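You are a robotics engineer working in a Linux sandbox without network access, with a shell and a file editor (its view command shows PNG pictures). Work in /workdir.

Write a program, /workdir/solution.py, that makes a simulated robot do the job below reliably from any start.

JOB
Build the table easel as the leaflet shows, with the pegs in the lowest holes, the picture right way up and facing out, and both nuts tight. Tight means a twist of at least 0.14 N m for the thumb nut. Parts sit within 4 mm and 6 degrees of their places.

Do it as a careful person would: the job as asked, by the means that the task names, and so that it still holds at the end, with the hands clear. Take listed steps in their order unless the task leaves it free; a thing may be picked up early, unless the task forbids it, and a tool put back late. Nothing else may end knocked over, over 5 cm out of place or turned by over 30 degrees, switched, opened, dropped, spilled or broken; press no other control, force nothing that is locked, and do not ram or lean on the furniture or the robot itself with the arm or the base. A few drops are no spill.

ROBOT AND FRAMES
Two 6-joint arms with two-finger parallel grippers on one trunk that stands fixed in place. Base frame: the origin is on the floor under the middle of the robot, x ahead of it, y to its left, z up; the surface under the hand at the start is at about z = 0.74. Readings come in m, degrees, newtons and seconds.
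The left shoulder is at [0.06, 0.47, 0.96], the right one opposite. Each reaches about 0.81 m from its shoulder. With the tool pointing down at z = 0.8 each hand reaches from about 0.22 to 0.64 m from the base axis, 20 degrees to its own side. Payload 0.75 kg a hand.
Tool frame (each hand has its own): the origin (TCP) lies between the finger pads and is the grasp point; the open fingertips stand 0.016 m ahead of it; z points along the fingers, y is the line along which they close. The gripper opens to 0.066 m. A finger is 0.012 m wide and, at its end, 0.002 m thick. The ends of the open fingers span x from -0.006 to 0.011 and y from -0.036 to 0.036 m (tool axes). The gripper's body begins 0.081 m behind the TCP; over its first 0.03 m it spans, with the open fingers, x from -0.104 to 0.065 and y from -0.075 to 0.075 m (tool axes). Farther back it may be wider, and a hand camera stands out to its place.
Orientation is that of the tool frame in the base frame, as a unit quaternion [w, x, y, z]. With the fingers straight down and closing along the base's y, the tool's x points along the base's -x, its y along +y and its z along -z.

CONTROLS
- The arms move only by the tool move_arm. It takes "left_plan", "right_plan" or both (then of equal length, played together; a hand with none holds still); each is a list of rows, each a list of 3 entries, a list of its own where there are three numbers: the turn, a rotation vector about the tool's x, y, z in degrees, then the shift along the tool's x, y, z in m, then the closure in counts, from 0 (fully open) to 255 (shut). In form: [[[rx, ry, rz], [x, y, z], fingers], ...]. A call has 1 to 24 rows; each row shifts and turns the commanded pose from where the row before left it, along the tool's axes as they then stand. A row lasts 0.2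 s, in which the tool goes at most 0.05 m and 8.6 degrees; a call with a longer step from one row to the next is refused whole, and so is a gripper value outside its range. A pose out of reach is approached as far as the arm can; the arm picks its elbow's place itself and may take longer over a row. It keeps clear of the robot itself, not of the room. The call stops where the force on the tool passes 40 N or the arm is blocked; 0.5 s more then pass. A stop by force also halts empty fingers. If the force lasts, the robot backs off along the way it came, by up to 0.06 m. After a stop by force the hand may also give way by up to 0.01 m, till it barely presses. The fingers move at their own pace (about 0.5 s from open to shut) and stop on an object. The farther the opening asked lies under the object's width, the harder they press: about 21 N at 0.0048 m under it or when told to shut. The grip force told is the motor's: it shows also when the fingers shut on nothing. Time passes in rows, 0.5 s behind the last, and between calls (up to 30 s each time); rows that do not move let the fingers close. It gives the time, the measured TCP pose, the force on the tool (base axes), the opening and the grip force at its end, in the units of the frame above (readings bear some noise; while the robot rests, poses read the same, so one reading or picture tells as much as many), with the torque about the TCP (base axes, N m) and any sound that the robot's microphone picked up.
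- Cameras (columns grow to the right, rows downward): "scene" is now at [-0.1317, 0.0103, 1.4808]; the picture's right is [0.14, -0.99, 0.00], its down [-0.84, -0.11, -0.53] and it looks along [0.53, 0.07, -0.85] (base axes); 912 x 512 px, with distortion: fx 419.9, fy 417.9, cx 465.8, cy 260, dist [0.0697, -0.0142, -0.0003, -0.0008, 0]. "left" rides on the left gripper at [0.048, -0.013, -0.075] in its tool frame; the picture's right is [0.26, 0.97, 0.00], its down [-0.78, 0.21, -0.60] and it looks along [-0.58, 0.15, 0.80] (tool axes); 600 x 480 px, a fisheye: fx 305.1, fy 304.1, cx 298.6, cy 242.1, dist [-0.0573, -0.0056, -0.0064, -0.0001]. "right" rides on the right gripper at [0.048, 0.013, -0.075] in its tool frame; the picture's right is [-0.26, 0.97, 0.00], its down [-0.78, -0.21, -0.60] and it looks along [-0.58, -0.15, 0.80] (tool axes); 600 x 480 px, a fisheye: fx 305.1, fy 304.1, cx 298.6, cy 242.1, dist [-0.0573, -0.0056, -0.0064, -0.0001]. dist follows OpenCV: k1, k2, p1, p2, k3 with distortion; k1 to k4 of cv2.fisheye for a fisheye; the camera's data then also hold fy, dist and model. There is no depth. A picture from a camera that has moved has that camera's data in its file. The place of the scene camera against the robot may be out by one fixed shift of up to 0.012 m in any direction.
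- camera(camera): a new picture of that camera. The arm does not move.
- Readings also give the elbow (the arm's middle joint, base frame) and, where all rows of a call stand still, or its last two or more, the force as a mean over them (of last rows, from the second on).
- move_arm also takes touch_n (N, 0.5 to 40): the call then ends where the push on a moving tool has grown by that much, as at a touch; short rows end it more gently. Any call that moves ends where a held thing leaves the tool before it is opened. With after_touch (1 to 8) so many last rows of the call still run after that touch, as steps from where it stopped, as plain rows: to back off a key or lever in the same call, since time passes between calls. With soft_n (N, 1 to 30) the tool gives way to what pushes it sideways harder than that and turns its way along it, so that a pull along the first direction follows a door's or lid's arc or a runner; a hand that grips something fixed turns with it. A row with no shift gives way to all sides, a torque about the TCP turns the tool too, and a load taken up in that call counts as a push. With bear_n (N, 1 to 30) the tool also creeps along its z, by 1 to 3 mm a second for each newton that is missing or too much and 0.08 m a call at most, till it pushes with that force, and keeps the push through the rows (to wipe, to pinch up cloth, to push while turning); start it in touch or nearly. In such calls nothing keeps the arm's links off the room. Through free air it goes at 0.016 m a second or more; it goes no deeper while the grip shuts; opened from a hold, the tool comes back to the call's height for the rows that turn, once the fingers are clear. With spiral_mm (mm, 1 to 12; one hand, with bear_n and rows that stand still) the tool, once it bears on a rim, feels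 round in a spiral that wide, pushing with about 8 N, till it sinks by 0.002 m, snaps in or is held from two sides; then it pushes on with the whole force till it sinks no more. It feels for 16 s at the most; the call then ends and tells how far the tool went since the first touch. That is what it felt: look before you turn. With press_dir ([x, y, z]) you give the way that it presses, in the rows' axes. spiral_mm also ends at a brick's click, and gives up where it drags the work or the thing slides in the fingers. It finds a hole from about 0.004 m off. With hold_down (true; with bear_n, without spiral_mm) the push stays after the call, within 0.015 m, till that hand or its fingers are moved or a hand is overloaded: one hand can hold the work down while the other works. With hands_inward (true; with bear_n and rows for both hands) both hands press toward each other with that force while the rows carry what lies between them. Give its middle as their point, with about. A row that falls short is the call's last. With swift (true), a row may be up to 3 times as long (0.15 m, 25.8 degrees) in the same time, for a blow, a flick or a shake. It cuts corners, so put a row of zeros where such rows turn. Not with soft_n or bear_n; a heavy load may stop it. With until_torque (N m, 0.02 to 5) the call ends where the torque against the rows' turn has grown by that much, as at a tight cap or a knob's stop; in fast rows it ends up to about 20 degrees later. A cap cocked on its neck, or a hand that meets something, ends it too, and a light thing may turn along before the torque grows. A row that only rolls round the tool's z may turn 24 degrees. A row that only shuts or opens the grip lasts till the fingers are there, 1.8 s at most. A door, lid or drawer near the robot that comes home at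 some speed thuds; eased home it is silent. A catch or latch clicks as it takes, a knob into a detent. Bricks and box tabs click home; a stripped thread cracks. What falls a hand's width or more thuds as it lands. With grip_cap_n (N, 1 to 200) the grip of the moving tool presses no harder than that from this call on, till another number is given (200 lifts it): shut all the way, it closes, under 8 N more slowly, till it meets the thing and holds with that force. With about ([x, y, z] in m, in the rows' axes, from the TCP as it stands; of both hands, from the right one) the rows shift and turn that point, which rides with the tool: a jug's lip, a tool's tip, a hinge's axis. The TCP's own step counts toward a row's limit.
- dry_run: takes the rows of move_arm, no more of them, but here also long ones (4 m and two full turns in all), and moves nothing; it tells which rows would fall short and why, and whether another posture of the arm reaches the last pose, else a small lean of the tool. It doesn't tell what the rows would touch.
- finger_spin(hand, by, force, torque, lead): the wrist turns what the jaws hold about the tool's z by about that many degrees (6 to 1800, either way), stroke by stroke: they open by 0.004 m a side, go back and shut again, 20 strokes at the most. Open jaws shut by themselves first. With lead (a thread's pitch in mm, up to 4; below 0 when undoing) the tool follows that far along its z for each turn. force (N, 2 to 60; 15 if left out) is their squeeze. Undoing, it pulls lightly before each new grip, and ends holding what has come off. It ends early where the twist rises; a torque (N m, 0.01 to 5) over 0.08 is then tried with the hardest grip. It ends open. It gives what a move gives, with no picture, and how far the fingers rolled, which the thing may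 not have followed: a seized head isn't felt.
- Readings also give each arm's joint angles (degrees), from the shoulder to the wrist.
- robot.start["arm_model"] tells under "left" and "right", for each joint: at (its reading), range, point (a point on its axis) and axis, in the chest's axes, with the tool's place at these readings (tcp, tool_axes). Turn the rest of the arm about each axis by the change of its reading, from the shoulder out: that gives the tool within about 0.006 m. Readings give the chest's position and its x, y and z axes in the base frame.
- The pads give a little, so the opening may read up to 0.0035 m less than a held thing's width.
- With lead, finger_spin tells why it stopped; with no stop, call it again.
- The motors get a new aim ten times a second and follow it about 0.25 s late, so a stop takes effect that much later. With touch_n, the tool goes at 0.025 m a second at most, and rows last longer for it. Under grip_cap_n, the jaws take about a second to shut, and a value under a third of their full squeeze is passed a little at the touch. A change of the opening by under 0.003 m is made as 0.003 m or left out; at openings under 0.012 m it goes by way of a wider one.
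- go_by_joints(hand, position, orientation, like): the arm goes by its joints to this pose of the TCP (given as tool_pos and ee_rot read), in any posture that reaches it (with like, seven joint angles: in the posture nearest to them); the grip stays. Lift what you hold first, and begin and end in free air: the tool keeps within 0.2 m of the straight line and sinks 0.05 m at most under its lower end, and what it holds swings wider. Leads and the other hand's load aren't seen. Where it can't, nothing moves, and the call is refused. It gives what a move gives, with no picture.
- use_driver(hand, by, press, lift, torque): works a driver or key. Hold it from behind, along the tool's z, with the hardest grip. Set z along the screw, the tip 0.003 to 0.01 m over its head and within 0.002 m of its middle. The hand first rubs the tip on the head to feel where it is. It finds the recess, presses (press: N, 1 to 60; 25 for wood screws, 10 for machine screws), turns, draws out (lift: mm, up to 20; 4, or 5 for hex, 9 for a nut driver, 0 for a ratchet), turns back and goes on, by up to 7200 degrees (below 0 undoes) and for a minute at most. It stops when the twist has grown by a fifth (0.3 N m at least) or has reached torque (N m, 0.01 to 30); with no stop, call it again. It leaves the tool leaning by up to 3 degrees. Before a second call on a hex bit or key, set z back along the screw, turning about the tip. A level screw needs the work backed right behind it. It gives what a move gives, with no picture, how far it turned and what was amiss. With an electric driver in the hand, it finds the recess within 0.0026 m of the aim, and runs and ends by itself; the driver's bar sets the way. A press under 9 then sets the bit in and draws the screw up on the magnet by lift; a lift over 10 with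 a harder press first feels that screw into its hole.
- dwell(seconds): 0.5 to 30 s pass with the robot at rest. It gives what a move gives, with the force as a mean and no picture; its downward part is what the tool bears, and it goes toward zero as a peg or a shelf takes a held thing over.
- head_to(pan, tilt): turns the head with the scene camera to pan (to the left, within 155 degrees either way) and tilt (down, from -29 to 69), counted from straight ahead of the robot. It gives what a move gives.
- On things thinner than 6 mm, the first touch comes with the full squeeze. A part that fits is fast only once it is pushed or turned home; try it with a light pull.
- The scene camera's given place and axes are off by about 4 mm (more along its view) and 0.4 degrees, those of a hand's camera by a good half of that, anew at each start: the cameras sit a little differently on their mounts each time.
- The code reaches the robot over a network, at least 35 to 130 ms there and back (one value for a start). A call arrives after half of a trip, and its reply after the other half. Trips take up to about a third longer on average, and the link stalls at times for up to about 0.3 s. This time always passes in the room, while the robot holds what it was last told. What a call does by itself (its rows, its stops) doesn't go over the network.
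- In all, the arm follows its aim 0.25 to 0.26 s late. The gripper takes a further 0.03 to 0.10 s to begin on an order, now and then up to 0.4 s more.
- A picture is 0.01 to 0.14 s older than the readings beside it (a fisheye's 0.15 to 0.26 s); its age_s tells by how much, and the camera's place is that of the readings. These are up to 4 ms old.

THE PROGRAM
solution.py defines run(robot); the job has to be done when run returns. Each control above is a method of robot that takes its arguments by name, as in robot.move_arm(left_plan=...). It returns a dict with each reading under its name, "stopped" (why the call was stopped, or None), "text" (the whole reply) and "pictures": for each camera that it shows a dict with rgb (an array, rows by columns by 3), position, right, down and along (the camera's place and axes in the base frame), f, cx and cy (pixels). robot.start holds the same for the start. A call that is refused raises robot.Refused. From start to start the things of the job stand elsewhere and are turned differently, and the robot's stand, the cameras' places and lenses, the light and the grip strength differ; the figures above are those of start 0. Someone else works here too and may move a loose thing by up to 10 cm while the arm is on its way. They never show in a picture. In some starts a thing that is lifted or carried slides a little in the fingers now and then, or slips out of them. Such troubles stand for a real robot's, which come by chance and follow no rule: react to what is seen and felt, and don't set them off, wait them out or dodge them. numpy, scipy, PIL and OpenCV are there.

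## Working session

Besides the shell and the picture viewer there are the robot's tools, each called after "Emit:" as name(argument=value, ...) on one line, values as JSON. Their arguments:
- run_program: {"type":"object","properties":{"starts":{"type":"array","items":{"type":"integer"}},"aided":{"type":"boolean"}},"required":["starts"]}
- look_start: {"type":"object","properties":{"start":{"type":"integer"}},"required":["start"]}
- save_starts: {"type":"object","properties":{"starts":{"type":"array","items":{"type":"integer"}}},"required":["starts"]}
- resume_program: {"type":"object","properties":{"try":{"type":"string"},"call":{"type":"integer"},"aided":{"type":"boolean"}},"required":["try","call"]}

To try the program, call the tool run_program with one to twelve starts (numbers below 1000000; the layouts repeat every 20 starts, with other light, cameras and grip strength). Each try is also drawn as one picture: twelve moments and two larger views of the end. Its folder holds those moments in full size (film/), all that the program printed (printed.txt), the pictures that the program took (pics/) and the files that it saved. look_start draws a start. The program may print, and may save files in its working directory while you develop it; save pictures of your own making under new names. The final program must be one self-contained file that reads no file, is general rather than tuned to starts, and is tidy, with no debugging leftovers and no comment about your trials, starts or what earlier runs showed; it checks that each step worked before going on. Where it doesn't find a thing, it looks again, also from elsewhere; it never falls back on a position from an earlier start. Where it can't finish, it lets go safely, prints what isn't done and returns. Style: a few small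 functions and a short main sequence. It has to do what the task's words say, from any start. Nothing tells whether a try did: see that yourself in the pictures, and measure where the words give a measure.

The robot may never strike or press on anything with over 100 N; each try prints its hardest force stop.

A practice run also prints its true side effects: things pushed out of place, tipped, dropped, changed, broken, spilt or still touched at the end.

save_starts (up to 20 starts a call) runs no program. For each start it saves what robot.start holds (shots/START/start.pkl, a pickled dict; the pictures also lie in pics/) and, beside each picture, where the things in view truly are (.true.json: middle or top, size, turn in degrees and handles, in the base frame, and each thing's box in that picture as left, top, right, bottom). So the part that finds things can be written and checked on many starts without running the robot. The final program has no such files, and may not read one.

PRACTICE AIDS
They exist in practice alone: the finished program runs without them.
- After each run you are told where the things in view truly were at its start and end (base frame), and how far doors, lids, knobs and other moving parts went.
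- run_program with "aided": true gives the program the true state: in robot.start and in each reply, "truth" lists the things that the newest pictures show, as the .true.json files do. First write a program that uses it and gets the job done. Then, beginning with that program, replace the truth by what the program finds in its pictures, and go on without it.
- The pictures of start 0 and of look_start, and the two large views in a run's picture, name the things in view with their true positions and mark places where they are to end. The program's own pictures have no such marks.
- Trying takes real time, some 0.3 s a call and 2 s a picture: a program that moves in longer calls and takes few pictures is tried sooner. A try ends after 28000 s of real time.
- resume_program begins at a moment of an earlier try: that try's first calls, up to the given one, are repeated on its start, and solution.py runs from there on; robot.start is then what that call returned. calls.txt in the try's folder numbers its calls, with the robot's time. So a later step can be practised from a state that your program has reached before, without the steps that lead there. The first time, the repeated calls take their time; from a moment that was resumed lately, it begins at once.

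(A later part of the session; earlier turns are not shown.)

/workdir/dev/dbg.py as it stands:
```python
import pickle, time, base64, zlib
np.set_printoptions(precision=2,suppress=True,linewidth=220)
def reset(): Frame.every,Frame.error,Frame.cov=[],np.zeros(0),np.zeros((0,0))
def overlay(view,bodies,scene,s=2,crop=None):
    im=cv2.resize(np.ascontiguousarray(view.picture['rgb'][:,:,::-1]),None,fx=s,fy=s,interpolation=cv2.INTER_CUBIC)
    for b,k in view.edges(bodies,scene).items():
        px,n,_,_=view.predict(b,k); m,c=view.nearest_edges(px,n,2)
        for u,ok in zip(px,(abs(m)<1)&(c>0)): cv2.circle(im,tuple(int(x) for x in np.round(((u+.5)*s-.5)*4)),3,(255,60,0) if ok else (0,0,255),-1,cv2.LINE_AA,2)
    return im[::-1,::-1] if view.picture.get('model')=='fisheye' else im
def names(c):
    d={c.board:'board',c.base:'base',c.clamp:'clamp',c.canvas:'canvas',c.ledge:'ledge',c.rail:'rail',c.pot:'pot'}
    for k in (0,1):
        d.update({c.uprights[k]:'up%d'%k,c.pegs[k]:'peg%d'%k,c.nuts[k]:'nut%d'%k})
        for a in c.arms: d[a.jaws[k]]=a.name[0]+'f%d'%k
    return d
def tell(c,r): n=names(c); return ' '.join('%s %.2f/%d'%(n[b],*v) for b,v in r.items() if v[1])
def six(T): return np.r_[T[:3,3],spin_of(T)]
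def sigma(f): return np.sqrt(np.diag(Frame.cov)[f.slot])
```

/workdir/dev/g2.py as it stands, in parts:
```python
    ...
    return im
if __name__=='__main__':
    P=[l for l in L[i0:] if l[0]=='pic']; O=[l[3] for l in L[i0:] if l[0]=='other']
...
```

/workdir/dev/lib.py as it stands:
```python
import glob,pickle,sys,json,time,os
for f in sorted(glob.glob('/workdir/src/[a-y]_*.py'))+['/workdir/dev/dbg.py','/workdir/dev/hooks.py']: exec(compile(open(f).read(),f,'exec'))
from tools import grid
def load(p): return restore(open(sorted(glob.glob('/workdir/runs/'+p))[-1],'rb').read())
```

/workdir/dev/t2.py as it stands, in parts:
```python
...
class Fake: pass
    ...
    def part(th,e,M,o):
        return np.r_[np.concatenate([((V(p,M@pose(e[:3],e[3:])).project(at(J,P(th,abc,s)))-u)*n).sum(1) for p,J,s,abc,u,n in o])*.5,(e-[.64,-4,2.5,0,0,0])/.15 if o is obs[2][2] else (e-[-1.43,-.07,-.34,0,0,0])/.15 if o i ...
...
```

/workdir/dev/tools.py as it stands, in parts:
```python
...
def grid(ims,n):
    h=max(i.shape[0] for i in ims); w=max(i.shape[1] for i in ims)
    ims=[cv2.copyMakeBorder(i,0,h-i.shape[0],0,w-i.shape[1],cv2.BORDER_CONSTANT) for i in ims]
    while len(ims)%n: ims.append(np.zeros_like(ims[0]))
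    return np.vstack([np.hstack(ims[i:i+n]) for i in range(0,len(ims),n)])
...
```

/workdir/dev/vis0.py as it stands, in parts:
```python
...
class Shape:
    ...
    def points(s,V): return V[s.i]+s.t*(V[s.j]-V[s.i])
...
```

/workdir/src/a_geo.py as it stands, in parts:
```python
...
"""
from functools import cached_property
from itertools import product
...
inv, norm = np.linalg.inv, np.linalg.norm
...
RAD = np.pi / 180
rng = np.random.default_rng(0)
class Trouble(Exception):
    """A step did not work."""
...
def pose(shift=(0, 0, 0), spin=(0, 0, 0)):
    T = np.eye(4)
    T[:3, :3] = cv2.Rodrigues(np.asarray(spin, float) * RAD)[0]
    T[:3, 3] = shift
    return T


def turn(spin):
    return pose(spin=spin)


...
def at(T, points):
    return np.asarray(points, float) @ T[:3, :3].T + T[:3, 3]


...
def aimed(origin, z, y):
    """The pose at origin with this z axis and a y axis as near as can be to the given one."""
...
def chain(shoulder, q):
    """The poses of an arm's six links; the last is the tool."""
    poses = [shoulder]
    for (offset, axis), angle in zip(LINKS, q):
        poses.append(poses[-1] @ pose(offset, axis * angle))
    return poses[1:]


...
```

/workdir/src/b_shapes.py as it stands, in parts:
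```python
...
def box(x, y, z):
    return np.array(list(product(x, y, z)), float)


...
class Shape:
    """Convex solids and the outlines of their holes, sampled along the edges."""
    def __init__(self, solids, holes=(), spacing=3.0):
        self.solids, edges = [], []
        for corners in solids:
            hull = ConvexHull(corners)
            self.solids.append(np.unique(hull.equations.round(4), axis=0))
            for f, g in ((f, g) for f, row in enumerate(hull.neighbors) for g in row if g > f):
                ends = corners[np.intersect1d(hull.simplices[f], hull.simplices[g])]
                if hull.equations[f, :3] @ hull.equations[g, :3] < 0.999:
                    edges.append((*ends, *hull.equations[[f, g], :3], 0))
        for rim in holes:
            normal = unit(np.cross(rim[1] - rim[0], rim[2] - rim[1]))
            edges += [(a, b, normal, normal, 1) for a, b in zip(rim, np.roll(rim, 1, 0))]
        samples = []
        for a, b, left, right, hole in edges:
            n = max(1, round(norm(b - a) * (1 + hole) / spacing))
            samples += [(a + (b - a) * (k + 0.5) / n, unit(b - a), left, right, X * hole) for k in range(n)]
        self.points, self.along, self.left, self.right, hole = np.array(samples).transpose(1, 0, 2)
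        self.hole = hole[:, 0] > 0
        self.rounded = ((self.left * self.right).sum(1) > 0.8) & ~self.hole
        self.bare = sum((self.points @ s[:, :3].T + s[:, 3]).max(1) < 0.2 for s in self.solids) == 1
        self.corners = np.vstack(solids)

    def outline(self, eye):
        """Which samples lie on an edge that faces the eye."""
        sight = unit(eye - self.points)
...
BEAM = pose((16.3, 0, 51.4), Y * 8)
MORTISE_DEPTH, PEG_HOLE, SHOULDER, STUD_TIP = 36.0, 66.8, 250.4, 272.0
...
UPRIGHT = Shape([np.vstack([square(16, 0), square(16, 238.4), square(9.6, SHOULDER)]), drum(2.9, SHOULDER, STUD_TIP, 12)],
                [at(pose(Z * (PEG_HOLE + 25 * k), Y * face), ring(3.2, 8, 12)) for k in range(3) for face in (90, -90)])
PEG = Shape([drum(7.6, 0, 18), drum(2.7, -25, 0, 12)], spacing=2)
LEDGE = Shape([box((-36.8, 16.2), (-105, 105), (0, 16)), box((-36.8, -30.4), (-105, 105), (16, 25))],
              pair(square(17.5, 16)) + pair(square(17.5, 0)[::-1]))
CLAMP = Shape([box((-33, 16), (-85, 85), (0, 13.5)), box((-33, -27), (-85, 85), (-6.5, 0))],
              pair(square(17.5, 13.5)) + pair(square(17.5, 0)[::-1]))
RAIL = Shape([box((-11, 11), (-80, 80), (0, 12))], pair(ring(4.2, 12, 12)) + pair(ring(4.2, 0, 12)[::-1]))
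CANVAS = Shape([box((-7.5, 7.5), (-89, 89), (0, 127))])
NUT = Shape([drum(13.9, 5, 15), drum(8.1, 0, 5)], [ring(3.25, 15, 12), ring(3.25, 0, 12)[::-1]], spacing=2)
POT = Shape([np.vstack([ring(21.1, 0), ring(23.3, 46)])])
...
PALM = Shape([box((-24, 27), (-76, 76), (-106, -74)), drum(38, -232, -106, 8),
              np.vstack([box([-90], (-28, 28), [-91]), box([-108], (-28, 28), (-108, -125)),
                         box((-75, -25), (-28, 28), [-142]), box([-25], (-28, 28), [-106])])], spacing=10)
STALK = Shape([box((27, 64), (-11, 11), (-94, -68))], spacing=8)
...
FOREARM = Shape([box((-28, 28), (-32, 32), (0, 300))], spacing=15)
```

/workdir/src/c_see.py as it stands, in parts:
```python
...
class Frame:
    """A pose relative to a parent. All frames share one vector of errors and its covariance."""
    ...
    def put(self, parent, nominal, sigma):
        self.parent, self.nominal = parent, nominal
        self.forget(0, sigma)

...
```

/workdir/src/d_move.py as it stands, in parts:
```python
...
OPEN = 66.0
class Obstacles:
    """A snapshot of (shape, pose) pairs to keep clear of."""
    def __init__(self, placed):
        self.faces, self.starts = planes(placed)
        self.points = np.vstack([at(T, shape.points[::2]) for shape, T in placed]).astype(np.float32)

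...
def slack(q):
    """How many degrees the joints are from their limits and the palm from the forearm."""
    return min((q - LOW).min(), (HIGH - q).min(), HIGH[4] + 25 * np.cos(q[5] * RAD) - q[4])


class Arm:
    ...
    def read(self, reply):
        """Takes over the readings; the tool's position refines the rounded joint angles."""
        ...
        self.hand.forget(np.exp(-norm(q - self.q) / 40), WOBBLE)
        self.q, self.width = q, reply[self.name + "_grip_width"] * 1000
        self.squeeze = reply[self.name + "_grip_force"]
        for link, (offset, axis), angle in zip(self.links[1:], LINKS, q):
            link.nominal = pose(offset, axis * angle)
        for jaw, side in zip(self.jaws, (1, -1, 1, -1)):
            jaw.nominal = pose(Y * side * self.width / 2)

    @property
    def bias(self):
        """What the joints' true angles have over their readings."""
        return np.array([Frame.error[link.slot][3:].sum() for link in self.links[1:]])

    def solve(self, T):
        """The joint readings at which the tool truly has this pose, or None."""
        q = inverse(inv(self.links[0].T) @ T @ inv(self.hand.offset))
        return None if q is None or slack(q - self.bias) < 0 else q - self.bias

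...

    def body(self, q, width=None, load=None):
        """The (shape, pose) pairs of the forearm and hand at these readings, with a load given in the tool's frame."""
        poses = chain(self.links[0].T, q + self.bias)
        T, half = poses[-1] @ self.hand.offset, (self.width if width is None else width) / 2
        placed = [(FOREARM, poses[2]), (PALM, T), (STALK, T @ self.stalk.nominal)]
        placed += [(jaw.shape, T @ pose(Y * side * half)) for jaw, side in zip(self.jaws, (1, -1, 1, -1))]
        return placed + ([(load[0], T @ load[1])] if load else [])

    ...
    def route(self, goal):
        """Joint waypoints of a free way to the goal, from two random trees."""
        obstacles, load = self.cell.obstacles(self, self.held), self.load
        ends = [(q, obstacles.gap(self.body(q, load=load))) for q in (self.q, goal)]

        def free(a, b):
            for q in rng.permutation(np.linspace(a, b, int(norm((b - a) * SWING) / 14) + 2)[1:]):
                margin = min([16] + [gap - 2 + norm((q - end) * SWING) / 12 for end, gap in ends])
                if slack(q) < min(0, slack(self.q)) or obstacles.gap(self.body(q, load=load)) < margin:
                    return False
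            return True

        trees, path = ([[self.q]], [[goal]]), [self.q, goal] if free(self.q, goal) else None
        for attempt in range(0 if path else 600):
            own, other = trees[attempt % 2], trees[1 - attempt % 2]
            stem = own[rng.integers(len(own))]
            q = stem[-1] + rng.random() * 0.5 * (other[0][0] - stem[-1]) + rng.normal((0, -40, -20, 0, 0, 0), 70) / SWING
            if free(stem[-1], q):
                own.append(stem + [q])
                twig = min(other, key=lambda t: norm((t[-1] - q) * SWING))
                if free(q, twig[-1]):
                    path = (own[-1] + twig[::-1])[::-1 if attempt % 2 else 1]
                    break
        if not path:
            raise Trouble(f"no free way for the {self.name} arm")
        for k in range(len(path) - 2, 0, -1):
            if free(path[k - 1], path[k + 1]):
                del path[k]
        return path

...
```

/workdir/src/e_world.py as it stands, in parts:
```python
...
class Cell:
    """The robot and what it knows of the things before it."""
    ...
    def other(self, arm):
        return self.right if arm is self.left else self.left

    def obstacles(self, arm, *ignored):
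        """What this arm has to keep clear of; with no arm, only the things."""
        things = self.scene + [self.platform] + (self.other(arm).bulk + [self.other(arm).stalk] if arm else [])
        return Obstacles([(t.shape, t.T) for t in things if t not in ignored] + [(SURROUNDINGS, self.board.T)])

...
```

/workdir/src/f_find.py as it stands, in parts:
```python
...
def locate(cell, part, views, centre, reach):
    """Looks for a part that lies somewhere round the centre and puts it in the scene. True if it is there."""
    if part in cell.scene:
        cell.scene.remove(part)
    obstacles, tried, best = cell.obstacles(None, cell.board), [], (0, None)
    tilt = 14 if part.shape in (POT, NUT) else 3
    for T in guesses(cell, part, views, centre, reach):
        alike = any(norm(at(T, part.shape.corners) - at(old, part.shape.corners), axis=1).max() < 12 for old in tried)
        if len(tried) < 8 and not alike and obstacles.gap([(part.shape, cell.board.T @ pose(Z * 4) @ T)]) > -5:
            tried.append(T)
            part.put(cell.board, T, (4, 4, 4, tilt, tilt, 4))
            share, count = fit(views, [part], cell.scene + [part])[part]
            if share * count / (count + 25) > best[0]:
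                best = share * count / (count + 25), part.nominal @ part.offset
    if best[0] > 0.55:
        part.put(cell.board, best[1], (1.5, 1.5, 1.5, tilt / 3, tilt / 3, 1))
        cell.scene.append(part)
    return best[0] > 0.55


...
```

```bash
cd /workdir/src; python - <<'E'
import re
s=open('b_shapes.py').read()
s=s.replace("""        self.corners = np.vstack(solids)
""","""        self.corners = np.vstack(solids)
        self.probes = np.vstack([self.points[::2], self.corners])
        self.middle = (self.corners.min(0) + self.corners.max(0)) / 2
""")
open('b_shapes.py','w').write(s)
s=open('d_move.py').read()
s=s.replace("shape.points[::2]","shape.probes")
open('d_move.py','w').write(s)
s=open('f_find.py').read()
s=s.replace("""        if len(tried) < 8 and not alike and obstacles.gap([(part.shape, cell.board.T @ pose(Z * 4) @ T)]) > -5:""",
"""        taken = any(norm(at(other.T, other.shape.middle) - at(cell.board.T @ T, part.shape.middle)) < 18 for other in cell.scene[1:])
        if len(tried) < 8 and not alike and not taken and obstacles.gap([(part.shape, cell.board.T @ pose(Z * 4) @ T)]) > -5:""")
open('f_find.py','w').write(s)
E
cat > g_plan.py <<'E'


# ---------------------------------------------------------------- planning

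PAD = np.array([3.8, 0, 16.4])


def pinches(points, closing, toward, leans, width, reach):
    """Grasps as (tool pose in the part's frame, width, cost). The fingertips pass the point by reach."""
    return [(aimed(point, at(turn(closing * lean), toward), closing * side) @ pose(Z * reach - PAD), width, cost)
            for (point, cost), lean, side in product(points, leans, (1, -1))]


def along(x, z, ys, weight):
    return [((x, y, z), abs(y) * weight) for y in ys]


TILTS = np.r_[-60:61:15, -52, 52]
GRASPS = {
    UPRIGHT: [g for closing, toward in ((Y, X), (X, Y)) for g in pinches([(Z * 115, 0)], closing, toward, range(-45, 46, 15), 16, 5)],
    PEG: pinches([(Z * 11, 0)], Y, -Z, range(0, 91, 15), 15.2, 4),
    POT: pinches([(Z * 34, 0)], Y, -Z, range(0, 61, 15), 45.5, 5) + pinches([(Z * 34, 2)], Y, -Z, range(75, 121, 15), 45.5, 5),
    NUT: pinches([(Z * 11, 0)], Y, -Z, range(0, 91, 6), 27.5, 4),
    LEDGE: pinches(along(-10.3, 10, range(-90, 91, 15), 0.02), X, -Z, TILTS, 53, 3),
    CLAMP: pinches(along(-8.5, 7, range(-75, 76, 15), 0.02), X, -Z, TILTS, 49, 3),
    RAIL: pinches(along(0, 7, (-30, 0, 30), 0.02), X, -Z, TILTS, 22, 3) + pinches(along(0, 6, (0,), 0), Z, X, TILTS, 12, 4),
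    CANVAS: pinches(along(0, 112, range(-75, 76, 25), 0.02), X, -Z, range(-75, 76, 15), 15, 5),
}
ROUND = [turn(Z * angle) for angle in range(0, 360, 15)]
ALIKE = {UPRIGHT: ROUND[::12], PEG: ROUND, POT: ROUND, NUT: ROUND,
         RAIL: ROUND[::12] + [T @ pose(Z * 12, X * 180) for T in ROUND[::12]]}


def clearance(width):
    """How wide the fingers open round a part."""
    return min(OPEN, width + 16)


def best_turn(arm, obstacles, T, shape, grasp, way):
    """The cost of working at a part that is at T and moves by way, and the look-alike pose that is cheapest."""
    G, width, _ = grasp
    options = []
    for S in ALIKE.get(shape, ROUND[:1]):
        tool = T @ S @ G
        if arm.solve(tool) is not None:
            postures = [arm.solve(P) for P in (tool, tool @ pose(-Z * 40), pose(way / 2) @ tool, pose(way) @ tool)]
            if all(q is not None for q in postures):
                options.append((40 / (min(map(slack, postures)) + 1), S, postures))
    best = np.inf, None
    for cost, S, postures in sorted(options, key=lambda option: option[0]):
        gap = 30
        for q in postures:
            if gap > 1.5 and cost + 10 / gap < best[0]:
                gap = min(gap, obstacles.gap(arm.body(q, clearance(width))))
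        if gap > 1.5 and cost + 10 / gap < best[0]:
            best = cost + 10 / gap, S
    return best


def way_out(obstacles, part):
    """The straight move that frees a part: a peg leaves its hole lengthwise, all else goes up."""
    if part.shape is PEG and obstacles.gap([(PEG, part.T)]) < -2:
        return part.T[:3, 2] * 32
    return Z * 40


def plan(arm, obstacles, shape, *stations):
    """The cheapest grasp that serves at all (pose, way) stations, as (cost, grasp at the first)."""
    best = np.inf, None
    for grasp in GRASPS[shape]:
        total, turns = grasp[2], []
        for T, way in stations:
            if total < best[0]:
                cost, S = best_turn(arm, obstacles, T, shape, grasp, way)
                total, turns = total + cost, turns + [S]
        if total < best[0]:
            best = total, (turns[0] @ grasp[0], *grasp[1:])
    return best
E
cd ../dev; cat > p1.py <<'E'
from lib import *
class R:
    def __init__(s,k): s.start=pickle.load(open('/workdir/shots/%d/start.pkl'%k,'rb'))
def world(xb,yb,pull):
    reset(); c=Cell(R(0)); c.board.put(None,pose((xb,yb,749)),0); c.base.put(c.board,pose(X*(30-pull)),0)
    for p,T in ((c.ledge,pose((-85.7,-265,0))),(c.rail,pose((60,-265,9))),(c.pot,pose((100,380,0))),(c.nuts[0],pose((-120,280,0))),(c.nuts[1],pose((-40,370,0)))):
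        p.put(c.board,T,0); c.scene.append(p)
    return c
def seats(c):
    U=lambda y,z=0,x=0: BEAM@pose((x,y,z-MORTISE_DEPTH))
    return [('up0',c.uprights[0],U(-60),50),('up1',c.uprights[1],U(60),50),('pot',c.pot,pose((-80,0,10)),25),
      ('peg0',c.pegs[0],U(-60,PEG_HOLE,-8)@turn(-Y*90),35),('peg1',c.pegs[1],U(60,PEG_HOLE,-8)@turn(-Y*90),35),
      ('ledge',c.ledge,U(0,74.4),210),('canvas',c.canvas,U(0,90.4,-16),30),('clamp',c.clamp,U(0,217.4),72),('rail',c.rail,U(0,SHOULDER),32),
      ('nut0',c.nuts[0],U(-60,SHOULDER+12),20),('nut1',c.nuts[1],U(60,SHOULDER+12),20)]
if __name__=='__main__':
  for xb,yb,pull in eval(sys.argv[1]):
    c=world(xb,yb,pull); print('==',xb,yb,pull)
    for n,p,S,run in seats(c):
        ob=c.obstacles(None,p); T=c.base.T@S; t=time.time(); out=[]
        for a in c.arms:
            cost,g=plan(a,ob,p.shape,(p.T,way_out(ob,p)),(T,T[:3,2]*run))
            c2,g2=plan(a,ob,p.shape,(T,T[:3,2]*run))
            f=lambda g: '%s z%s'%(at(g[0],PAD-Z*4).round(),g[0][:3,2].round(1)) if g else ''
            out.append('%s %.1f %s | only %.1f'%(a.name[0],cost,f(g),c2))
        print(n,'   '.join(out),'%.0fs'%(time.time()-t),flush=True)
        p.put(c.base,S,0)
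E
export OMP_NUM_THREADS=1; (python p1.py "[(489,-50,0),(489,-50,45),(489,0,45)]" > /tmp/a.txt &  python p1.py "[(339,50,0),(339,-50,0),(389,50,45)]" > /tmp/b.txt; wait); cat /tmp/a.txt /tmp/b.txt
```

```text
== 489 -50 0
up0 l inf  | only inf   r inf  | only 1.6 0s
up1 l 5.4 [ -1.   0. 115.] z[-1.   0.  -0.3] | only 3.0   r inf  | only 4.2 0s
pot l 5.2 [ 0.  0. 33.] z[ 0.4  0.2 -0.9] | only 3.0   r inf  | only 2.3 1s
peg0 l 11.8 [ 0. -0. 11.] z[-0.7  0.2 -0.7] | only 8.7   r inf  | only 2.8 1s
peg1 l 6.9 [-0.  0. 11.] z[-0.7  0.2 -0.7] | only 3.7   r inf  | only 4.0 1s
ledge l inf  | only 5.9   r 12.6 [-10. -46.  10.] z[ 0.   0.9 -0.5] | only 4.2 1s
canvas l inf  | only inf   r inf  | only inf 1s
clamp l inf  | only inf   r 7.3 [ -8. -31.   7.] z[ 0.   0.9 -0.5] | only 3.2 1s
rail l inf  | only inf   r 9.2 [  0. -31.   7.] z[ 0.   0.9 -0.5] | only 3.6 1s
nut0 l inf  | only 9.2   r inf  | only 2.4 1s
nut1 l 7.3 [ 0.  0. 11.] z[-0.  -0.8 -0.6] | only 2.8   r inf  | only 3.2 1s
== 489 -50 45
up0 l inf  | only inf   r inf  | only 1.5 0s
up1 l 4.8 [ -1.   0. 115.] z[-1.   0.  -0.3] | only 2.3   r inf  | only 2.7 0s
pot l 4.6 [ 0.  0. 33.] z[ 0.4  0.2 -0.9] | only 2.6   r inf  | only 2.1 1s
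peg0 l 9.0 [ 0. -0. 11.] z[-0.7  0.2 -0.7] | only 5.7   r inf  | only 2.6 1s
peg1 l 6.5 [ 0. -0. 11.] z[-0.7  0.2 -0.7] | only 3.3   r inf  | only 3.5 1s
ledge l inf  | only 4.1   r 11.6 [-10. -46.  10.] z[ 0.   0.9 -0.5] | only 3.3 1s
canvas l inf  | only inf   r inf  | only inf 1s
clamp l inf  | only 3.4   r 5.0 [ -8. -16.   8.] z[ 0.   0.8 -0.6] | only 2.2 1s
rail l inf  | only 4.0   r 5.8 [-0. -1.  8.] z[ 0.   0.8 -0.6] | only 2.0 1s
nut0 l inf  | only 4.0   r inf  | only 2.1 1s
nut1 l 6.4 [ 0.  0. 11.] z[ 0.5  0.5 -0.7] | only 2.4   r inf  | only 2.5 1s
== 489 0 45
up0 l 14.2 [ -1.   0. 115.] z[-1.   0.  -0.3] | only 4.6   r inf  | only 1.7 0s
up1 l 4.0 [ -1.   0. 115.] z[-1.   0.  -0.3] | only 1.7   r inf  | only 11.8 0s
pot l 4.3 [ 0.  0. 33.] z[ 0.4  0.2 -0.9] | only 2.3   r inf  | only 2.3 1s
peg0 l 7.4 [ 0. -0. 11.] z[-0.7  0.2 -0.7] | only 4.3   r inf  | only 2.9 1s
peg1 l 6.1 [ 0.  0. 11.] z[-0.6  0.4 -0.7] | only 2.9   r inf  | only 4.3 1s
ledge l inf  | only 3.5   r 12.0 [-10. -46.  10.] z[ 0.   0.9 -0.5] | only 3.5 1s
canvas l inf  | only inf   r inf  | only inf 1s
clamp l inf  | only 2.6   r 5.8 [ -8. -31.   8.] z[ 0.   0.8 -0.6] | only 2.6 1s
rail l inf  | only 2.6   r 8.1 [-0. -1.  7.] z[ 0.   0.9 -0.5] | only 2.6 1s
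nut0 l 8.1 [-0.  0. 11.] z[ 0.4  0.7 -0.6] | only 2.9   r inf  | only 2.2 1s
nut1 l 5.9 [ 0.  0. 11.] z[ 0.2 -0.7 -0.7] | only 2.2   r inf  | only 2.9 2s
== 339 50 0
up0 l 4.7 [ -1.   0. 115.] z[-1.  0.  0.] | only 1.6   r inf  | only 1.5 0s
up1 l 4.6 [ -1.   0. 115.] z[-1.  0.  0.] | only 1.3   r inf  | only inf 0s
pot l 3.4 [ 0.  0. 33.] z[ 0.  0. -1.] | only 1.8   r inf  | only 2.4 2s
peg0 l 9.5 [ 0.  0. 11.] z[-0.9  0.2 -0.3] | only 2.9   r inf  | only 2.8 1s
peg1 l 10.1 [ 0.  0. 11.] z[-0.8  0.5 -0.3] | only 2.5   r inf  | only 4.0 1s
ledge l inf  | only 2.8   r inf  | only 3.3 1s
canvas l inf  | only 2.2   r inf  | only inf 1s
clamp l 23.6 [-8. 31.  8.] z[ 0.  -0.7 -0.7] | only 1.8   r 6.0 [ -8. -16.   8.] z[ 0.   0.7 -0.7] | only 2.0 2s
rail l inf  | only 1.4   r 4.4 [-0. -1.  8.] z[ 0.   0.7 -0.7] | only 1.7 1s
nut0 l 5.6 [-0.  0. 11.] z[-0.6  0.4 -0.7] | only 2.1   r inf  | only 1.9 2s
nut1 l 5.5 [ 0.  0. 11.] z[-0.5 -0.5 -0.7] | only 1.8   r inf  | only 2.6 2s
== 339 -50 0
up0 l inf  | only 2.4   r inf  | only 1.3 0s
up1 l 4.1 [ -1.   0. 114.] z[-0.7  0.  -0.7] | only 1.5   r inf  | only 1.9 0s
pot l 4.1 [-0. -0. 33.] z[-0.2 -0.2 -1. ] | only 2.4   r inf  | only 1.8 1s
peg0 l 7.6 [ 0.  0. 11.] z[-0.6  0.4 -0.7] | only 4.0   r inf  | only 2.5 1s
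peg1 l 7.8 [ 0.  0. 11.] z[-0.8  0.5 -0.3] | only 2.8   r inf  | only 2.9 1s
ledge l inf  | only 3.0   r inf  | only 3.1 1s
canvas l inf  | only inf   r 3.4 [  0.   0. 111.] z[ 0.   0.3 -1. ] | only 2.2 1s
clamp l inf  | only 2.0   r 6.1 [ -8. -16.   8.] z[ 0.   0.5 -0.9] | only 1.8 2s
rail l inf  | only 1.7   r 4.0 [-0. -0.  8.] z[ 0.   0.5 -0.9] | only 1.4 1s
nut0 l 8.3 [-0.  0. 11.] z[-0.6  0.4 -0.7] | only 2.6   r inf  | only 1.8 2s
nut1 l 5.5 [ 0.  0. 11.] z[-0.5 -0.5 -0.7] | only 1.9   r inf  | only 2.1 2s
== 389 50 45
up0 l 4.8 [ -1.   0. 115.] z[-1.   0.  -0.3] | only 1.6   r inf  | only 1.5 0s
up1 l 4.7 [ -1.   0. 115.] z[-1.   0.  -0.3] | only 1.3   r inf  | only inf 0s
pot l 3.3 [ 0.  0. 33.] z[ 0.  0. -1.] | only 1.8   r inf  | only 2.4 1s
peg0 l 6.8 [ 0.  0. 11.] z[-0.7  0.4 -0.5] | only 2.9   r inf  | only 2.8 1s
peg1 l 7.4 [ 0.  0. 11.] z[-0.7  0.7 -0.3] | only 2.5   r inf  | only 4.0 1s
ledge l 13.0 [-10.  90.  11.] z[ 0.  -0.5 -0.9] | only 2.8   r inf  | only 3.0 2s
canvas l inf  | only 2.3   r inf  | only inf 1s
clamp l inf  | only 1.8   r 4.8 [ -8. -16.   8.] z[ 0.   0.7 -0.7] | only 2.0 2s
rail l inf  | only 1.4   r 4.3 [-0. -1.  8.] z[ 0.   0.8 -0.6] | only 1.7 1s
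nut0 l 5.7 [ 0. -0. 11.] z[-0.3  0.6 -0.7] | only 2.1   r inf  | only 1.9 2s
nut1 l 5.5 [ 0.  0. 11.] z[ 0.   0.7 -0.7] | only 1.8   r inf  | only 2.5 2s
```

```bash
cd /workdir/src; cat > g_plan.py <<'E'


# ---------------------------------------------------------------- planning

PAD = np.array([3.8, 0, 16.4])
Grasp = namedtuple("Grasp", "T width cost")


def pinches(points, closing, toward, leans, width, reach, sides=(1, -1), cost=0):
    """Grasps as tool poses in a part's frame. The fingertips pass the point by reach; the middle is best."""
    return [Grasp(aimed(point, at(turn(closing * lean), toward), closing * side) @ pose(Z * reach - PAD), width,
                  cost + abs(point[1]) / 30) for point, lean, side in product(points, leans, sides)]


TILTS = np.r_[-75:76:15, -52, 52]
GRASPS = {
    UPRIGHT: [g for closing, toward, side in ((Y, X, -1), (X, Y, 1))
              for g in pinches([Z * 100, Z * 135], closing, toward, range(-45, 46, 15), 16, 5, [side])],
    PEG: pinches([Z * 11], Y, -Z, range(0, 91, 15), 15.2, 4),
    POT: pinches([Z * 34], Y, -Z, range(0, 61, 15), 45.5, 5) + pinches([Z * 30], Y, -Z, range(75, 121, 15), 45.5, 5, cost=2),
    NUT: pinches([Z * 11], Y, -Z, range(0, 91, 6), 27.5, 4),
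    LEDGE: pinches(box([-10.3], range(-90, 91, 15), [9]), X, -Z, TILTS, 53, 3),
    CLAMP: pinches(box([-8.5], range(-75, 76, 15), [7]), X, -Z, TILTS, 49, 3),
    RAIL: pinches(box([0], (-30, 0, 30), [7]), X, -Z, TILTS, 22, 3) + pinches([Z * 6], Z, X, TILTS, 12, 4),
    CANVAS: pinches(box([0], (-80, -25, 0, 25, 80), [112]), X, -Z, TILTS, 15, 4),
}
ROUND = [turn(Z * angle) for angle in range(0, 360, 15)]
ALIKE = {UPRIGHT: ROUND[::12], PEG: ROUND, POT: ROUND, NUT: ROUND, LEDGE: ROUND[:1], CLAMP: ROUND[:1], CANVAS: ROUND[:1],
         RAIL: ROUND[::12] + [T @ pose(Z * 12, X * 180) for T in ROUND[::12]]}


def clearance(grasp):
    """How wide the fingers open round a part."""
    return min(OPEN, grasp.width + 16)


def best_turn(arm, obstacles, shape, grasp, T, way):
    """The cost of a grasp at a part that is at T and moves by way, and the cheapest of the part's symmetries."""
    options, best = [], (np.inf, None)
    for S in ALIKE[shape]:
        tool = T @ S @ grasp.T
        if arm.solve(tool) is not None:
            postures = [arm.solve(P) for P in (tool, tool @ pose(-Z * 35), pose(way / 2) @ tool, pose(way) @ tool)]
            if all(q is not None for q in postures):
                options.append((40 / (min(map(slack, postures)) + 1), S, postures))
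    for cost, S, postures in sorted(options, key=lambda option: option[0]):
        gap = 30
        for q in postures:
            if gap > 1.5 and cost + 10 / gap < best[0]:
                gap = min(gap, obstacles.gap(arm.body(q, clearance(grasp))))
        if gap > 1.5 and cost + 10 / gap < best[0]:
            best = cost + 10 / gap, S
    return best


def way_out(obstacles, part):
    """The straight move that frees a part: a peg leaves its hole lengthwise, all else goes up."""
    if part.shape is PEG and obstacles.gap([(PEG, part.T)]) < -2:
        return part.T[:3, 2] * 32
    return Z * 40


def meeting(giver, taker, obstacles, shape, first, second):
    """The cost of passing a part between these two grasps, and the pose in the air where that is done."""
    best = np.inf, None
    hands = Obstacles(giver.grasper(first.T, clearance(first)) + giver.grasper(first.T @ pose(-Z * 20), clearance(first)))
    gap = min(hands.gap(taker.grasper(second.T @ pose(-Z * back), clearance(second))) for back in (0, 20))
    for _ in range(40 if gap > 3 else 0):
        wanted = [rng.normal((0.4, -0.8 * arm.side, -0.3), 0.35) for arm in (giver, taker)]
        R = Rotation.align_vectors(wanted, [first.T[:3, 2], second.T[:3, 2]])[0]
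        T = pose(rng.uniform((240, -130, 900), (460, 130, 1130)), R.as_rotvec() / RAD) @ pose(-first.T[:3, 3])
        postures = [(arm, arm.solve(T @ grasp.T @ pose(-Z * back))) for arm, grasp in ((giver, first), (taker, second)) for back in (0, 40)]
        if all(q is not None for _, q in postures):
            cost = 60 / (min(slack(q) for _, q in postures) + 1) + 20 / gap
            if cost < best[0] and all(obstacles.gap(arm.body(q, OPEN) + [(shape, T)]) > 25 for arm, q in postures):
                best = cost, T
    return best


def plan(cell, part, goal, way):
    """How to get a part to its goal: an (arm, grasp), or two of them and the pose where the part is passed."""
    shape, obstacles, picks, places = part.shape, cell.obstacles(None, part), {}, {}
    for arm, (k, grasp) in product(cell.arms, enumerate(GRASPS[shape])):
        cost, S = best_turn(arm, obstacles, shape, grasp, part.T, way_out(obstacles, part))
        if S is not None:
            picks[arm, k] = Grasp(S @ grasp.T, grasp.width, cost + grasp.cost)
        cost, S = best_turn(arm, obstacles, shape, grasp, goal, way)
        if S is not None:
            places[arm, k] = grasp._replace(cost=cost + grasp.cost)
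    plans = [(grasp.cost + places[key].cost, [(key[0], grasp)], None) for key, grasp in picks.items() if key in places]
    passes = [(first.cost + second.cost + 8 + rng.random(), giver, first, taker, second._replace(T=S @ second.T))
              for ((giver, _), first), ((taker, _), second) in product(picks.items(), places.items())
              if giver is not taker for S in ALIKE[shape]]
    for tried, (cost, giver, first, taker, second) in enumerate(sorted(passes, key=lambda option: option[0])[:3000]):
        if plans and (tried > 300 or cost > min(option[0] for option in plans)):
            break
        extra, T = meeting(giver, taker, obstacles, shape, first, second)
        if T is not None:
            plans.append((cost + extra, [(giver, first), (taker, second)], T))
    if not plans:
        raise Trouble("no grasp serves")
    return min(plans, key=lambda option: option[0])
E
python - <<'E'
s=open('a_geo.py').read()
s=s.replace("from functools","from collections import namedtuple\nfrom functools")
open('a_geo.py','w').write(s)
s=open('d_move.py').read()
old=s[s.index("    def body(self"):s.index("    @property\n    def load")]
new='''    def grasper(self, T, width):
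        """The (shape, pose) pairs of the hand at this pose and opening."""
        jaws = [(jaw.shape, T @ pose(Y * side * width / 2)) for jaw, side in zip(self.jaws, (1, -1, 1, -1))]
        return [(PALM, T), (STALK, T @ self.stalk.nominal)] + jaws

    def body(self, q, width, load=None):
        """The same with the forearm, at these readings, and with a load given in the tool's frame."""
        poses = chain(self.links[0].T, q + self.bias)
        T = poses[-1] @ self.hand.offset
        return [(FOREARM, poses[2])] + self.grasper(T, width) + ([(load[0], T @ load[1])] if load else [])

'''
s=s.replace(old,new).replace("self.body(q, load=load)","self.body(q, self.width, load)")
open('d_move.py','w').write(s)
E
cd ../dev; python - <<'E'
s=open('p1.py').read()
s=s[:s.index("if __name__")]+'''if __name__=='__main__':
  for xb,yb,pull,rev in eval(sys.argv[1]):
    c=world(xb,yb,pull); print('==',xb,yb,pull)
    if rev: c.ledge.put(c.board,pose((-137,-265,0),Z*180),0); c.rail.put(c.board,pose((24,-285,11),Y*90),0)
    for n,p,S,run in seats(c):
        T=c.base.T@S; t=time.time()
        try: cost,legs,M=plan(c,p,T,T[:3,2]*run)
        except Trouble as e: cost,legs,M=np.inf,[],None
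        print(n,'%.1f'%cost,' '.join('%s %.1f %s z%s x%s'%(a.name[0],g.cost,at(g.T,PAD-Z*4).round(),g.T[:3,2].round(1),g.T[:3,0].round(1)) for a,g in legs),'' if M is None else M[:3,3].round(),'%.0fs'%(time.time()-t),flush=True)
        p.put(c.base,S,0)
'''
open('p1.py','w').write(s)
E
export OMP_NUM_THREADS=1; (python p1.py "[(489,-50,0,0),(489,0,0,0),(439,-50,0,1)]" > /tmp/a.txt &  python p1.py "[(339,50,0,1),(339,-50,0,0),(389,50,0,0)]" > /tmp/b.txt; wait); cat /tmp/a.txt /tmp/b.txt
```

```text
== 489 -50 0
up0 15.6 l 2.5 [ -1.   0. 134.] z[-0.9  0.  -0.5] x[-0.5  0.   0.9] r 1.7 [  1.   0. 100.] z[ 0.9  0.  -0.5] x[0.5 0.  0.9] [486.  20. 986.] 2s
up1 5.1 l 2.2 [ -1.   0. 135.] z[-1.   0.  -0.3] x[-0.3  0.   1. ]  0s
pot 5.2 l 2.0 [ 0.  0. 33.] z[ 0.4  0.2 -0.9] x[-0.8 -0.4 -0.5]  1s
peg0 11.8 l 3.1 [ 0. -0. 11.] z[-0.7  0.2 -0.7] x[-0.7  0.2  0.7]  1s
peg1 6.9 l 3.2 [-0.  0. 11.] z[-0.7  0.2 -0.7] x[ 0.7 -0.2 -0.7]  1s
ledge 13.8 r 8.9 [-10. -46.   9.] z[ 0.   0.9 -0.5] x[ 0.  -0.5 -0.9]  2s
canvas 11.6 r 5.6 [  0. -80. 112.] z[ 0.   0.7 -0.7] x[ 0.  -0.7 -0.7]  1s
clamp 8.1 r 4.4 [ -8. -16.   7.] z[ 0.   0.9 -0.5] x[ 0.  -0.5 -0.9]  1s
rail 10.6 r 6.4 [  0. -31.   7.] z[ 0.   0.9 -0.5] x[ 0.  -0.5 -0.9]  1s
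nut0 17.0 l 2.6 [ 0.  0. 11.] z[-0.1 -0.  -1. ] x[-1.  -0.3  0.1] r 2.5 [ 0.  0. 11.] z[ 0.3 -1.  -0. ] x[ 0. -0.  1.] [ 286.  -84. 1108.] 3s
nut1 7.3 l 4.0 [ 0.  0. 11.] z[-0.  -0.8 -0.6] x[ 0.   0.6 -0.8]  1s
== 489 0 0
up0 15.6 l 2.6 [ -1.   0. 100.] z[-1.   0.  -0.3] x[-0.3  0.   1. ] r 2.1 [  1.   0. 134.] z[ 0.7  0.  -0.7] x[0.7 0.  0.7] [449. 119. 945.] 3s
up1 4.2 l 2.1 [ -1.   0. 135.] z[-1.   0.  -0.3] x[-0.3  0.   1. ]  0s
pot 4.4 l 2.0 [ 0.  0. 33.] z[ 0.4  0.2 -0.9] x[0.8 0.4 0.5]  1s
peg0 8.5 l 3.1 [ 0. -0. 11.] z[-0.7  0.2 -0.7] x[-0.7  0.2  0.7]  1s
peg1 6.4 l 3.2 [ 0.  0. 11.] z[-0.7  0.4 -0.5] x[ 0.4 -0.3 -0.9]  1s
ledge 19.2 r 2.9 [-10.   0.  10.] z[ 0.  0. -1.] x[ 0. -1.  0.] l 6.0 [-10.  91.   9.] z[ 0.  -0.9 -0.5] x[ 0.   0.5 -0.9] [409. -81. 947.] 19s
canvas 11.9 r 5.7 [  0. -80. 112.] z[ 0.   0.8 -0.6] x[ 0.  -0.6 -0.8]  1s
clamp 16.7 r 2.2 [-8. -0.  8.] z[ 0.   0.5 -0.9] x[0.  0.9 0.5] l 3.8 [-8. 31.  7.] z[ 0.  -1.  -0.3] x[ 0.   0.3 -1. ] [ 359.  109. 1038.] 16s
rail 17.6 r 2.8 [ 0. -0.  8.] z[ 0.   0.5 -0.9] x[ 0.  -0.9 -0.5] l 4.2 [ 0. 31.  7.] z[ 0.  -1.  -0.3] x[ 0.   0.3 -1. ] [ 362.  -17. 1062.] 10s
nut0 17.0 l 2.7 [ 0.  0. 11.] z[ 0.   0.1 -1. ] x[-0.  -1.  -0.1] r 2.7 [ 0.  0. 11.] z[ 1. -0. -0.] x[-0.  0. -1.] [ 299.   17. 1121.] 3s
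nut1 6.7 l 3.8 [ 0.  0. 11.] z[-0.  -0.7 -0.7] x[ 0.   0.7 -0.7]  2s
== 439 -50 0
up0 15.1 l 2.4 [ -1.   0. 100.] z[-0.9  0.  -0.5] x[-0.5  0.   0.9] r 1.4 [  1.   0. 134.] z[ 0.7  0.  -0.7] x[0.7 0.  0.7] [354. -81. 983.] 3s
up1 4.4 l 2.1 [ -1.   0. 135.] z[-1.   0.  -0.3] x[-0.3  0.   1. ]  0s
pot 4.5 l 1.9 [ 0.  0. 33.] z[ 0.4  0.2 -0.9] x[0.8 0.4 0.5]  1s
peg0 8.8 l 3.1 [ 0. -0. 11.] z[-0.7  0.2 -0.7] x[-0.7  0.2  0.7]  1s
peg1 6.4 l 3.1 [ 0.  0. 11.] z[-0.7  0.4 -0.5] x[ 0.4 -0.3 -0.9]  1s
ledge 12.1 r 6.9 [-10. -61.  10.] z[ 0.   0.7 -0.7] x[0.  0.7 0.7]  2s
canvas 10.1 r 4.3 [  0. -80. 112.] z[ 0.   0.5 -0.9] x[ 0.  -0.9 -0.5]  1s
clamp inf   1s
rail 18.7 r 4.3 [ 0. -0.  6.] z[1. 0. 0.] x[ 0. -1.  0.] l 3.5 [ -0. -31.   5.] z[0.  1.  0.3] x[ 0.   0.3 -1. ] [ 366.   84. 1105.] 11s
nut0 16.7 l 2.7 [ 0.  0. 11.] z[ 0.   0.2 -1. ] x[0.  1.  0.2] r 2.2 [ 0.  0. 11.] z[ 1.   0.3 -0.1] x[0.1 0.  1. ] [ 285.   22. 1079.] 3s
nut1 6.2 l 3.6 [ 0.  0. 11.] z[ 0.5  0.5 -0.7] x[0.5 0.5 0.7]  2s
== 339 50 0
up0 4.9 l 2.0 [ -1.   0. 135.] z[-1.  0.  0.] x[0. 0. 1.]  0s
up1 4.1 l 2.1 [ -1.   0. 135.] z[-1.  0.  0.] x[0. 0. 1.]  0s
pot 3.4 l 1.5 [ 0.  0. 33.] z[ 0.  0. -1.] x[0.7 0.7 0. ]  1s
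peg0 9.5 l 5.4 [ 0.  0. 11.] z[-0.9  0.2 -0.3] x[ 0.2 -0.1 -1. ]  1s
peg1 10.1 l 5.0 [ 0.  0. 11.] z[-0.8  0.5 -0.3] x[-0.2  0.1  1. ]  1s
ledge inf   1s
canvas 9.3 r 3.9 [  0. -80. 112.] z[ 0.   0.7 -0.7] x[ 0.  -0.7 -0.7]  1s
clamp inf   2s
rail 17.5 r 4.3 [0. 0. 6.] z[1. 0. 0.] x[ 0. -1.  0.] l 2.5 [  0. -31.   5.] z[0.  0.9 0.5] x[ 0.  -0.5  0.9] [ 339.  -78. 1100.] 3s
nut0 5.6 l 3.6 [-0.  0. 11.] z[-0.6  0.4 -0.7] x[-0.6  0.3  0.7]  2s
nut1 5.5 l 3.5 [ 0.  0. 11.] z[-0.5 -0.5 -0.7] x[-0.5 -0.5  0.7]  2s
== 339 -50 0
up0 14.5 l 2.1 [ -1.   0. 100.] z[-1.  0.  0.] x[0. 0. 1.] r 1.3 [ -0.  -1. 134.] z[-0.  -0.7 -0.7] x[-0.  -0.7  0.7] [356. 158. 988.] 4s
up1 4.0 l 2.3 [-1.  0. 99.] z[-0.7  0.  -0.7] x[-0.7  0.   0.7]  0s
pot 4.1 l 1.6 [-0. -0. 33.] z[-0.2 -0.2 -1. ] x[ 0.7  0.7 -0.3]  1s
peg0 7.6 l 3.4 [ 0.  0. 11.] z[-0.6  0.4 -0.7] x[-0.6  0.4  0.7]  1s
peg1 7.8 l 3.5 [ 0.  0. 11.] z[-0.8  0.5 -0.3] x[-0.2  0.1  1. ]  1s
ledge inf   1s
canvas 3.4 r 1.2 [  0.   0. 112.] z[ 0.   0.3 -1. ] x[ 0.  -1.  -0.3]  1s
clamp 6.2 r 4.3 [-8. -1.  8.] z[ 0.   0.7 -0.7] x[ 0.  -0.7 -0.7]  2s
rail 4.0 r 2.3 [-0. -0.  8.] z[ 0.   0.5 -0.9] x[-0.  -0.9 -0.5]  2s
nut0 8.3 l 4.0 [-0.  0. 11.] z[-0.6  0.4 -0.7] x[-0.6  0.3  0.7]  2s
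nut1 5.5 l 3.5 [ 0.  0. 11.] z[-0.5 -0.5 -0.7] x[-0.5 -0.5  0.7]  2s
== 389 50 0
up0 4.7 l 1.8 [ -1.   0. 135.] z[-1.  0.  0.] x[0. 0. 1.]  0s
up1 3.6 l 1.9 [ -1.   0. 135.] z[-1.  0.  0.] x[0. 0. 1.]  0s
pot 3.5 l 1.4 [ 0.  0. 33.] z[ 0.  0. -1.] x[0.7 0.7 0. ]  1s
peg0 7.0 l 3.9 [ 0.  0. 11.] z[-0.7  0.4 -0.5] x[ 0.4 -0.3 -0.9]  1s
peg1 6.8 l 3.3 [ 0.  0. 11.] z[-0.7  0.7 -0.3] x[ 0.2 -0.2 -1. ]  1s
ledge 13.2 l 8.8 [-10.  76.  10.] z[ 0.  -0.7 -0.7] x[ 0.   0.7 -0.7]  2s
canvas 9.7 r 4.2 [  0. -80. 112.] z[ 0.   0.8 -0.6] x[ 0.  -0.6 -0.8]  1s
clamp 6.4 r 3.3 [-8. -1.  8.] z[ 0.   0.8 -0.6] x[ 0.  -0.6 -0.8]  2s
rail 5.3 r 2.5 [-0. -1.  8.] z[ 0.   0.8 -0.6] x[-0.  -0.6 -0.8]  1s
nut0 6.1 l 3.6 [ 0.  0. 11.] z[ 0.   0.7 -0.7] x[0.  0.7 0.7]  2s
nut1 5.6 l 3.5 [ 0.  0. 11.] z[ 0.   0.7 -0.7] x[0.  0.7 0.7]  2s/workdir/src/g_plan.py:70: UserWarning: Optimal rotation is not uniquely or poorly defined for the given sets of vectors.
  R = Rotation.align_vectors(wanted, [first.T[:3, 2], second.T[:3, 2]])[0]
/workdir/src/g_plan.py:70: UserWarning: Optimal rotation is not uniquely or poorly defined for the given sets of vectors.
  R = Rotation.align_vectors(wanted, [first.T[:3, 2], second.T[:3, 2]])[0]
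```

```bash
cd /workdir/dev; export OMP_NUM_THREADS=1; cat > l2.py <<'E'
from lib import *
c=load('010_start0/snap_*_views.pkl'); (L,R),head=c.extra
c.platform.shape=Shape([box((-200,188),(-700,700),(600,836))],spacing=6)
sur=Frame(c.board,pose(),0,Shape([box((205, 315), (-255, -115), (-9, 18)),np.vstack([box((180, 450), (-50, 520), [-9]), box((235, 450), (-50, 520), [265])])],spacing=8))
ims=[]
for v in L+R:
    v.fixed=(v.fixed[0],v.fixed[1][:-1])
    ims.append(overlay(v,[c.platform,sur],c.scene,0.8))
cv2.imwrite('/workdir/v/a.png',grid(ims,4))
E
python l2.py
```

```text
(no output)
```

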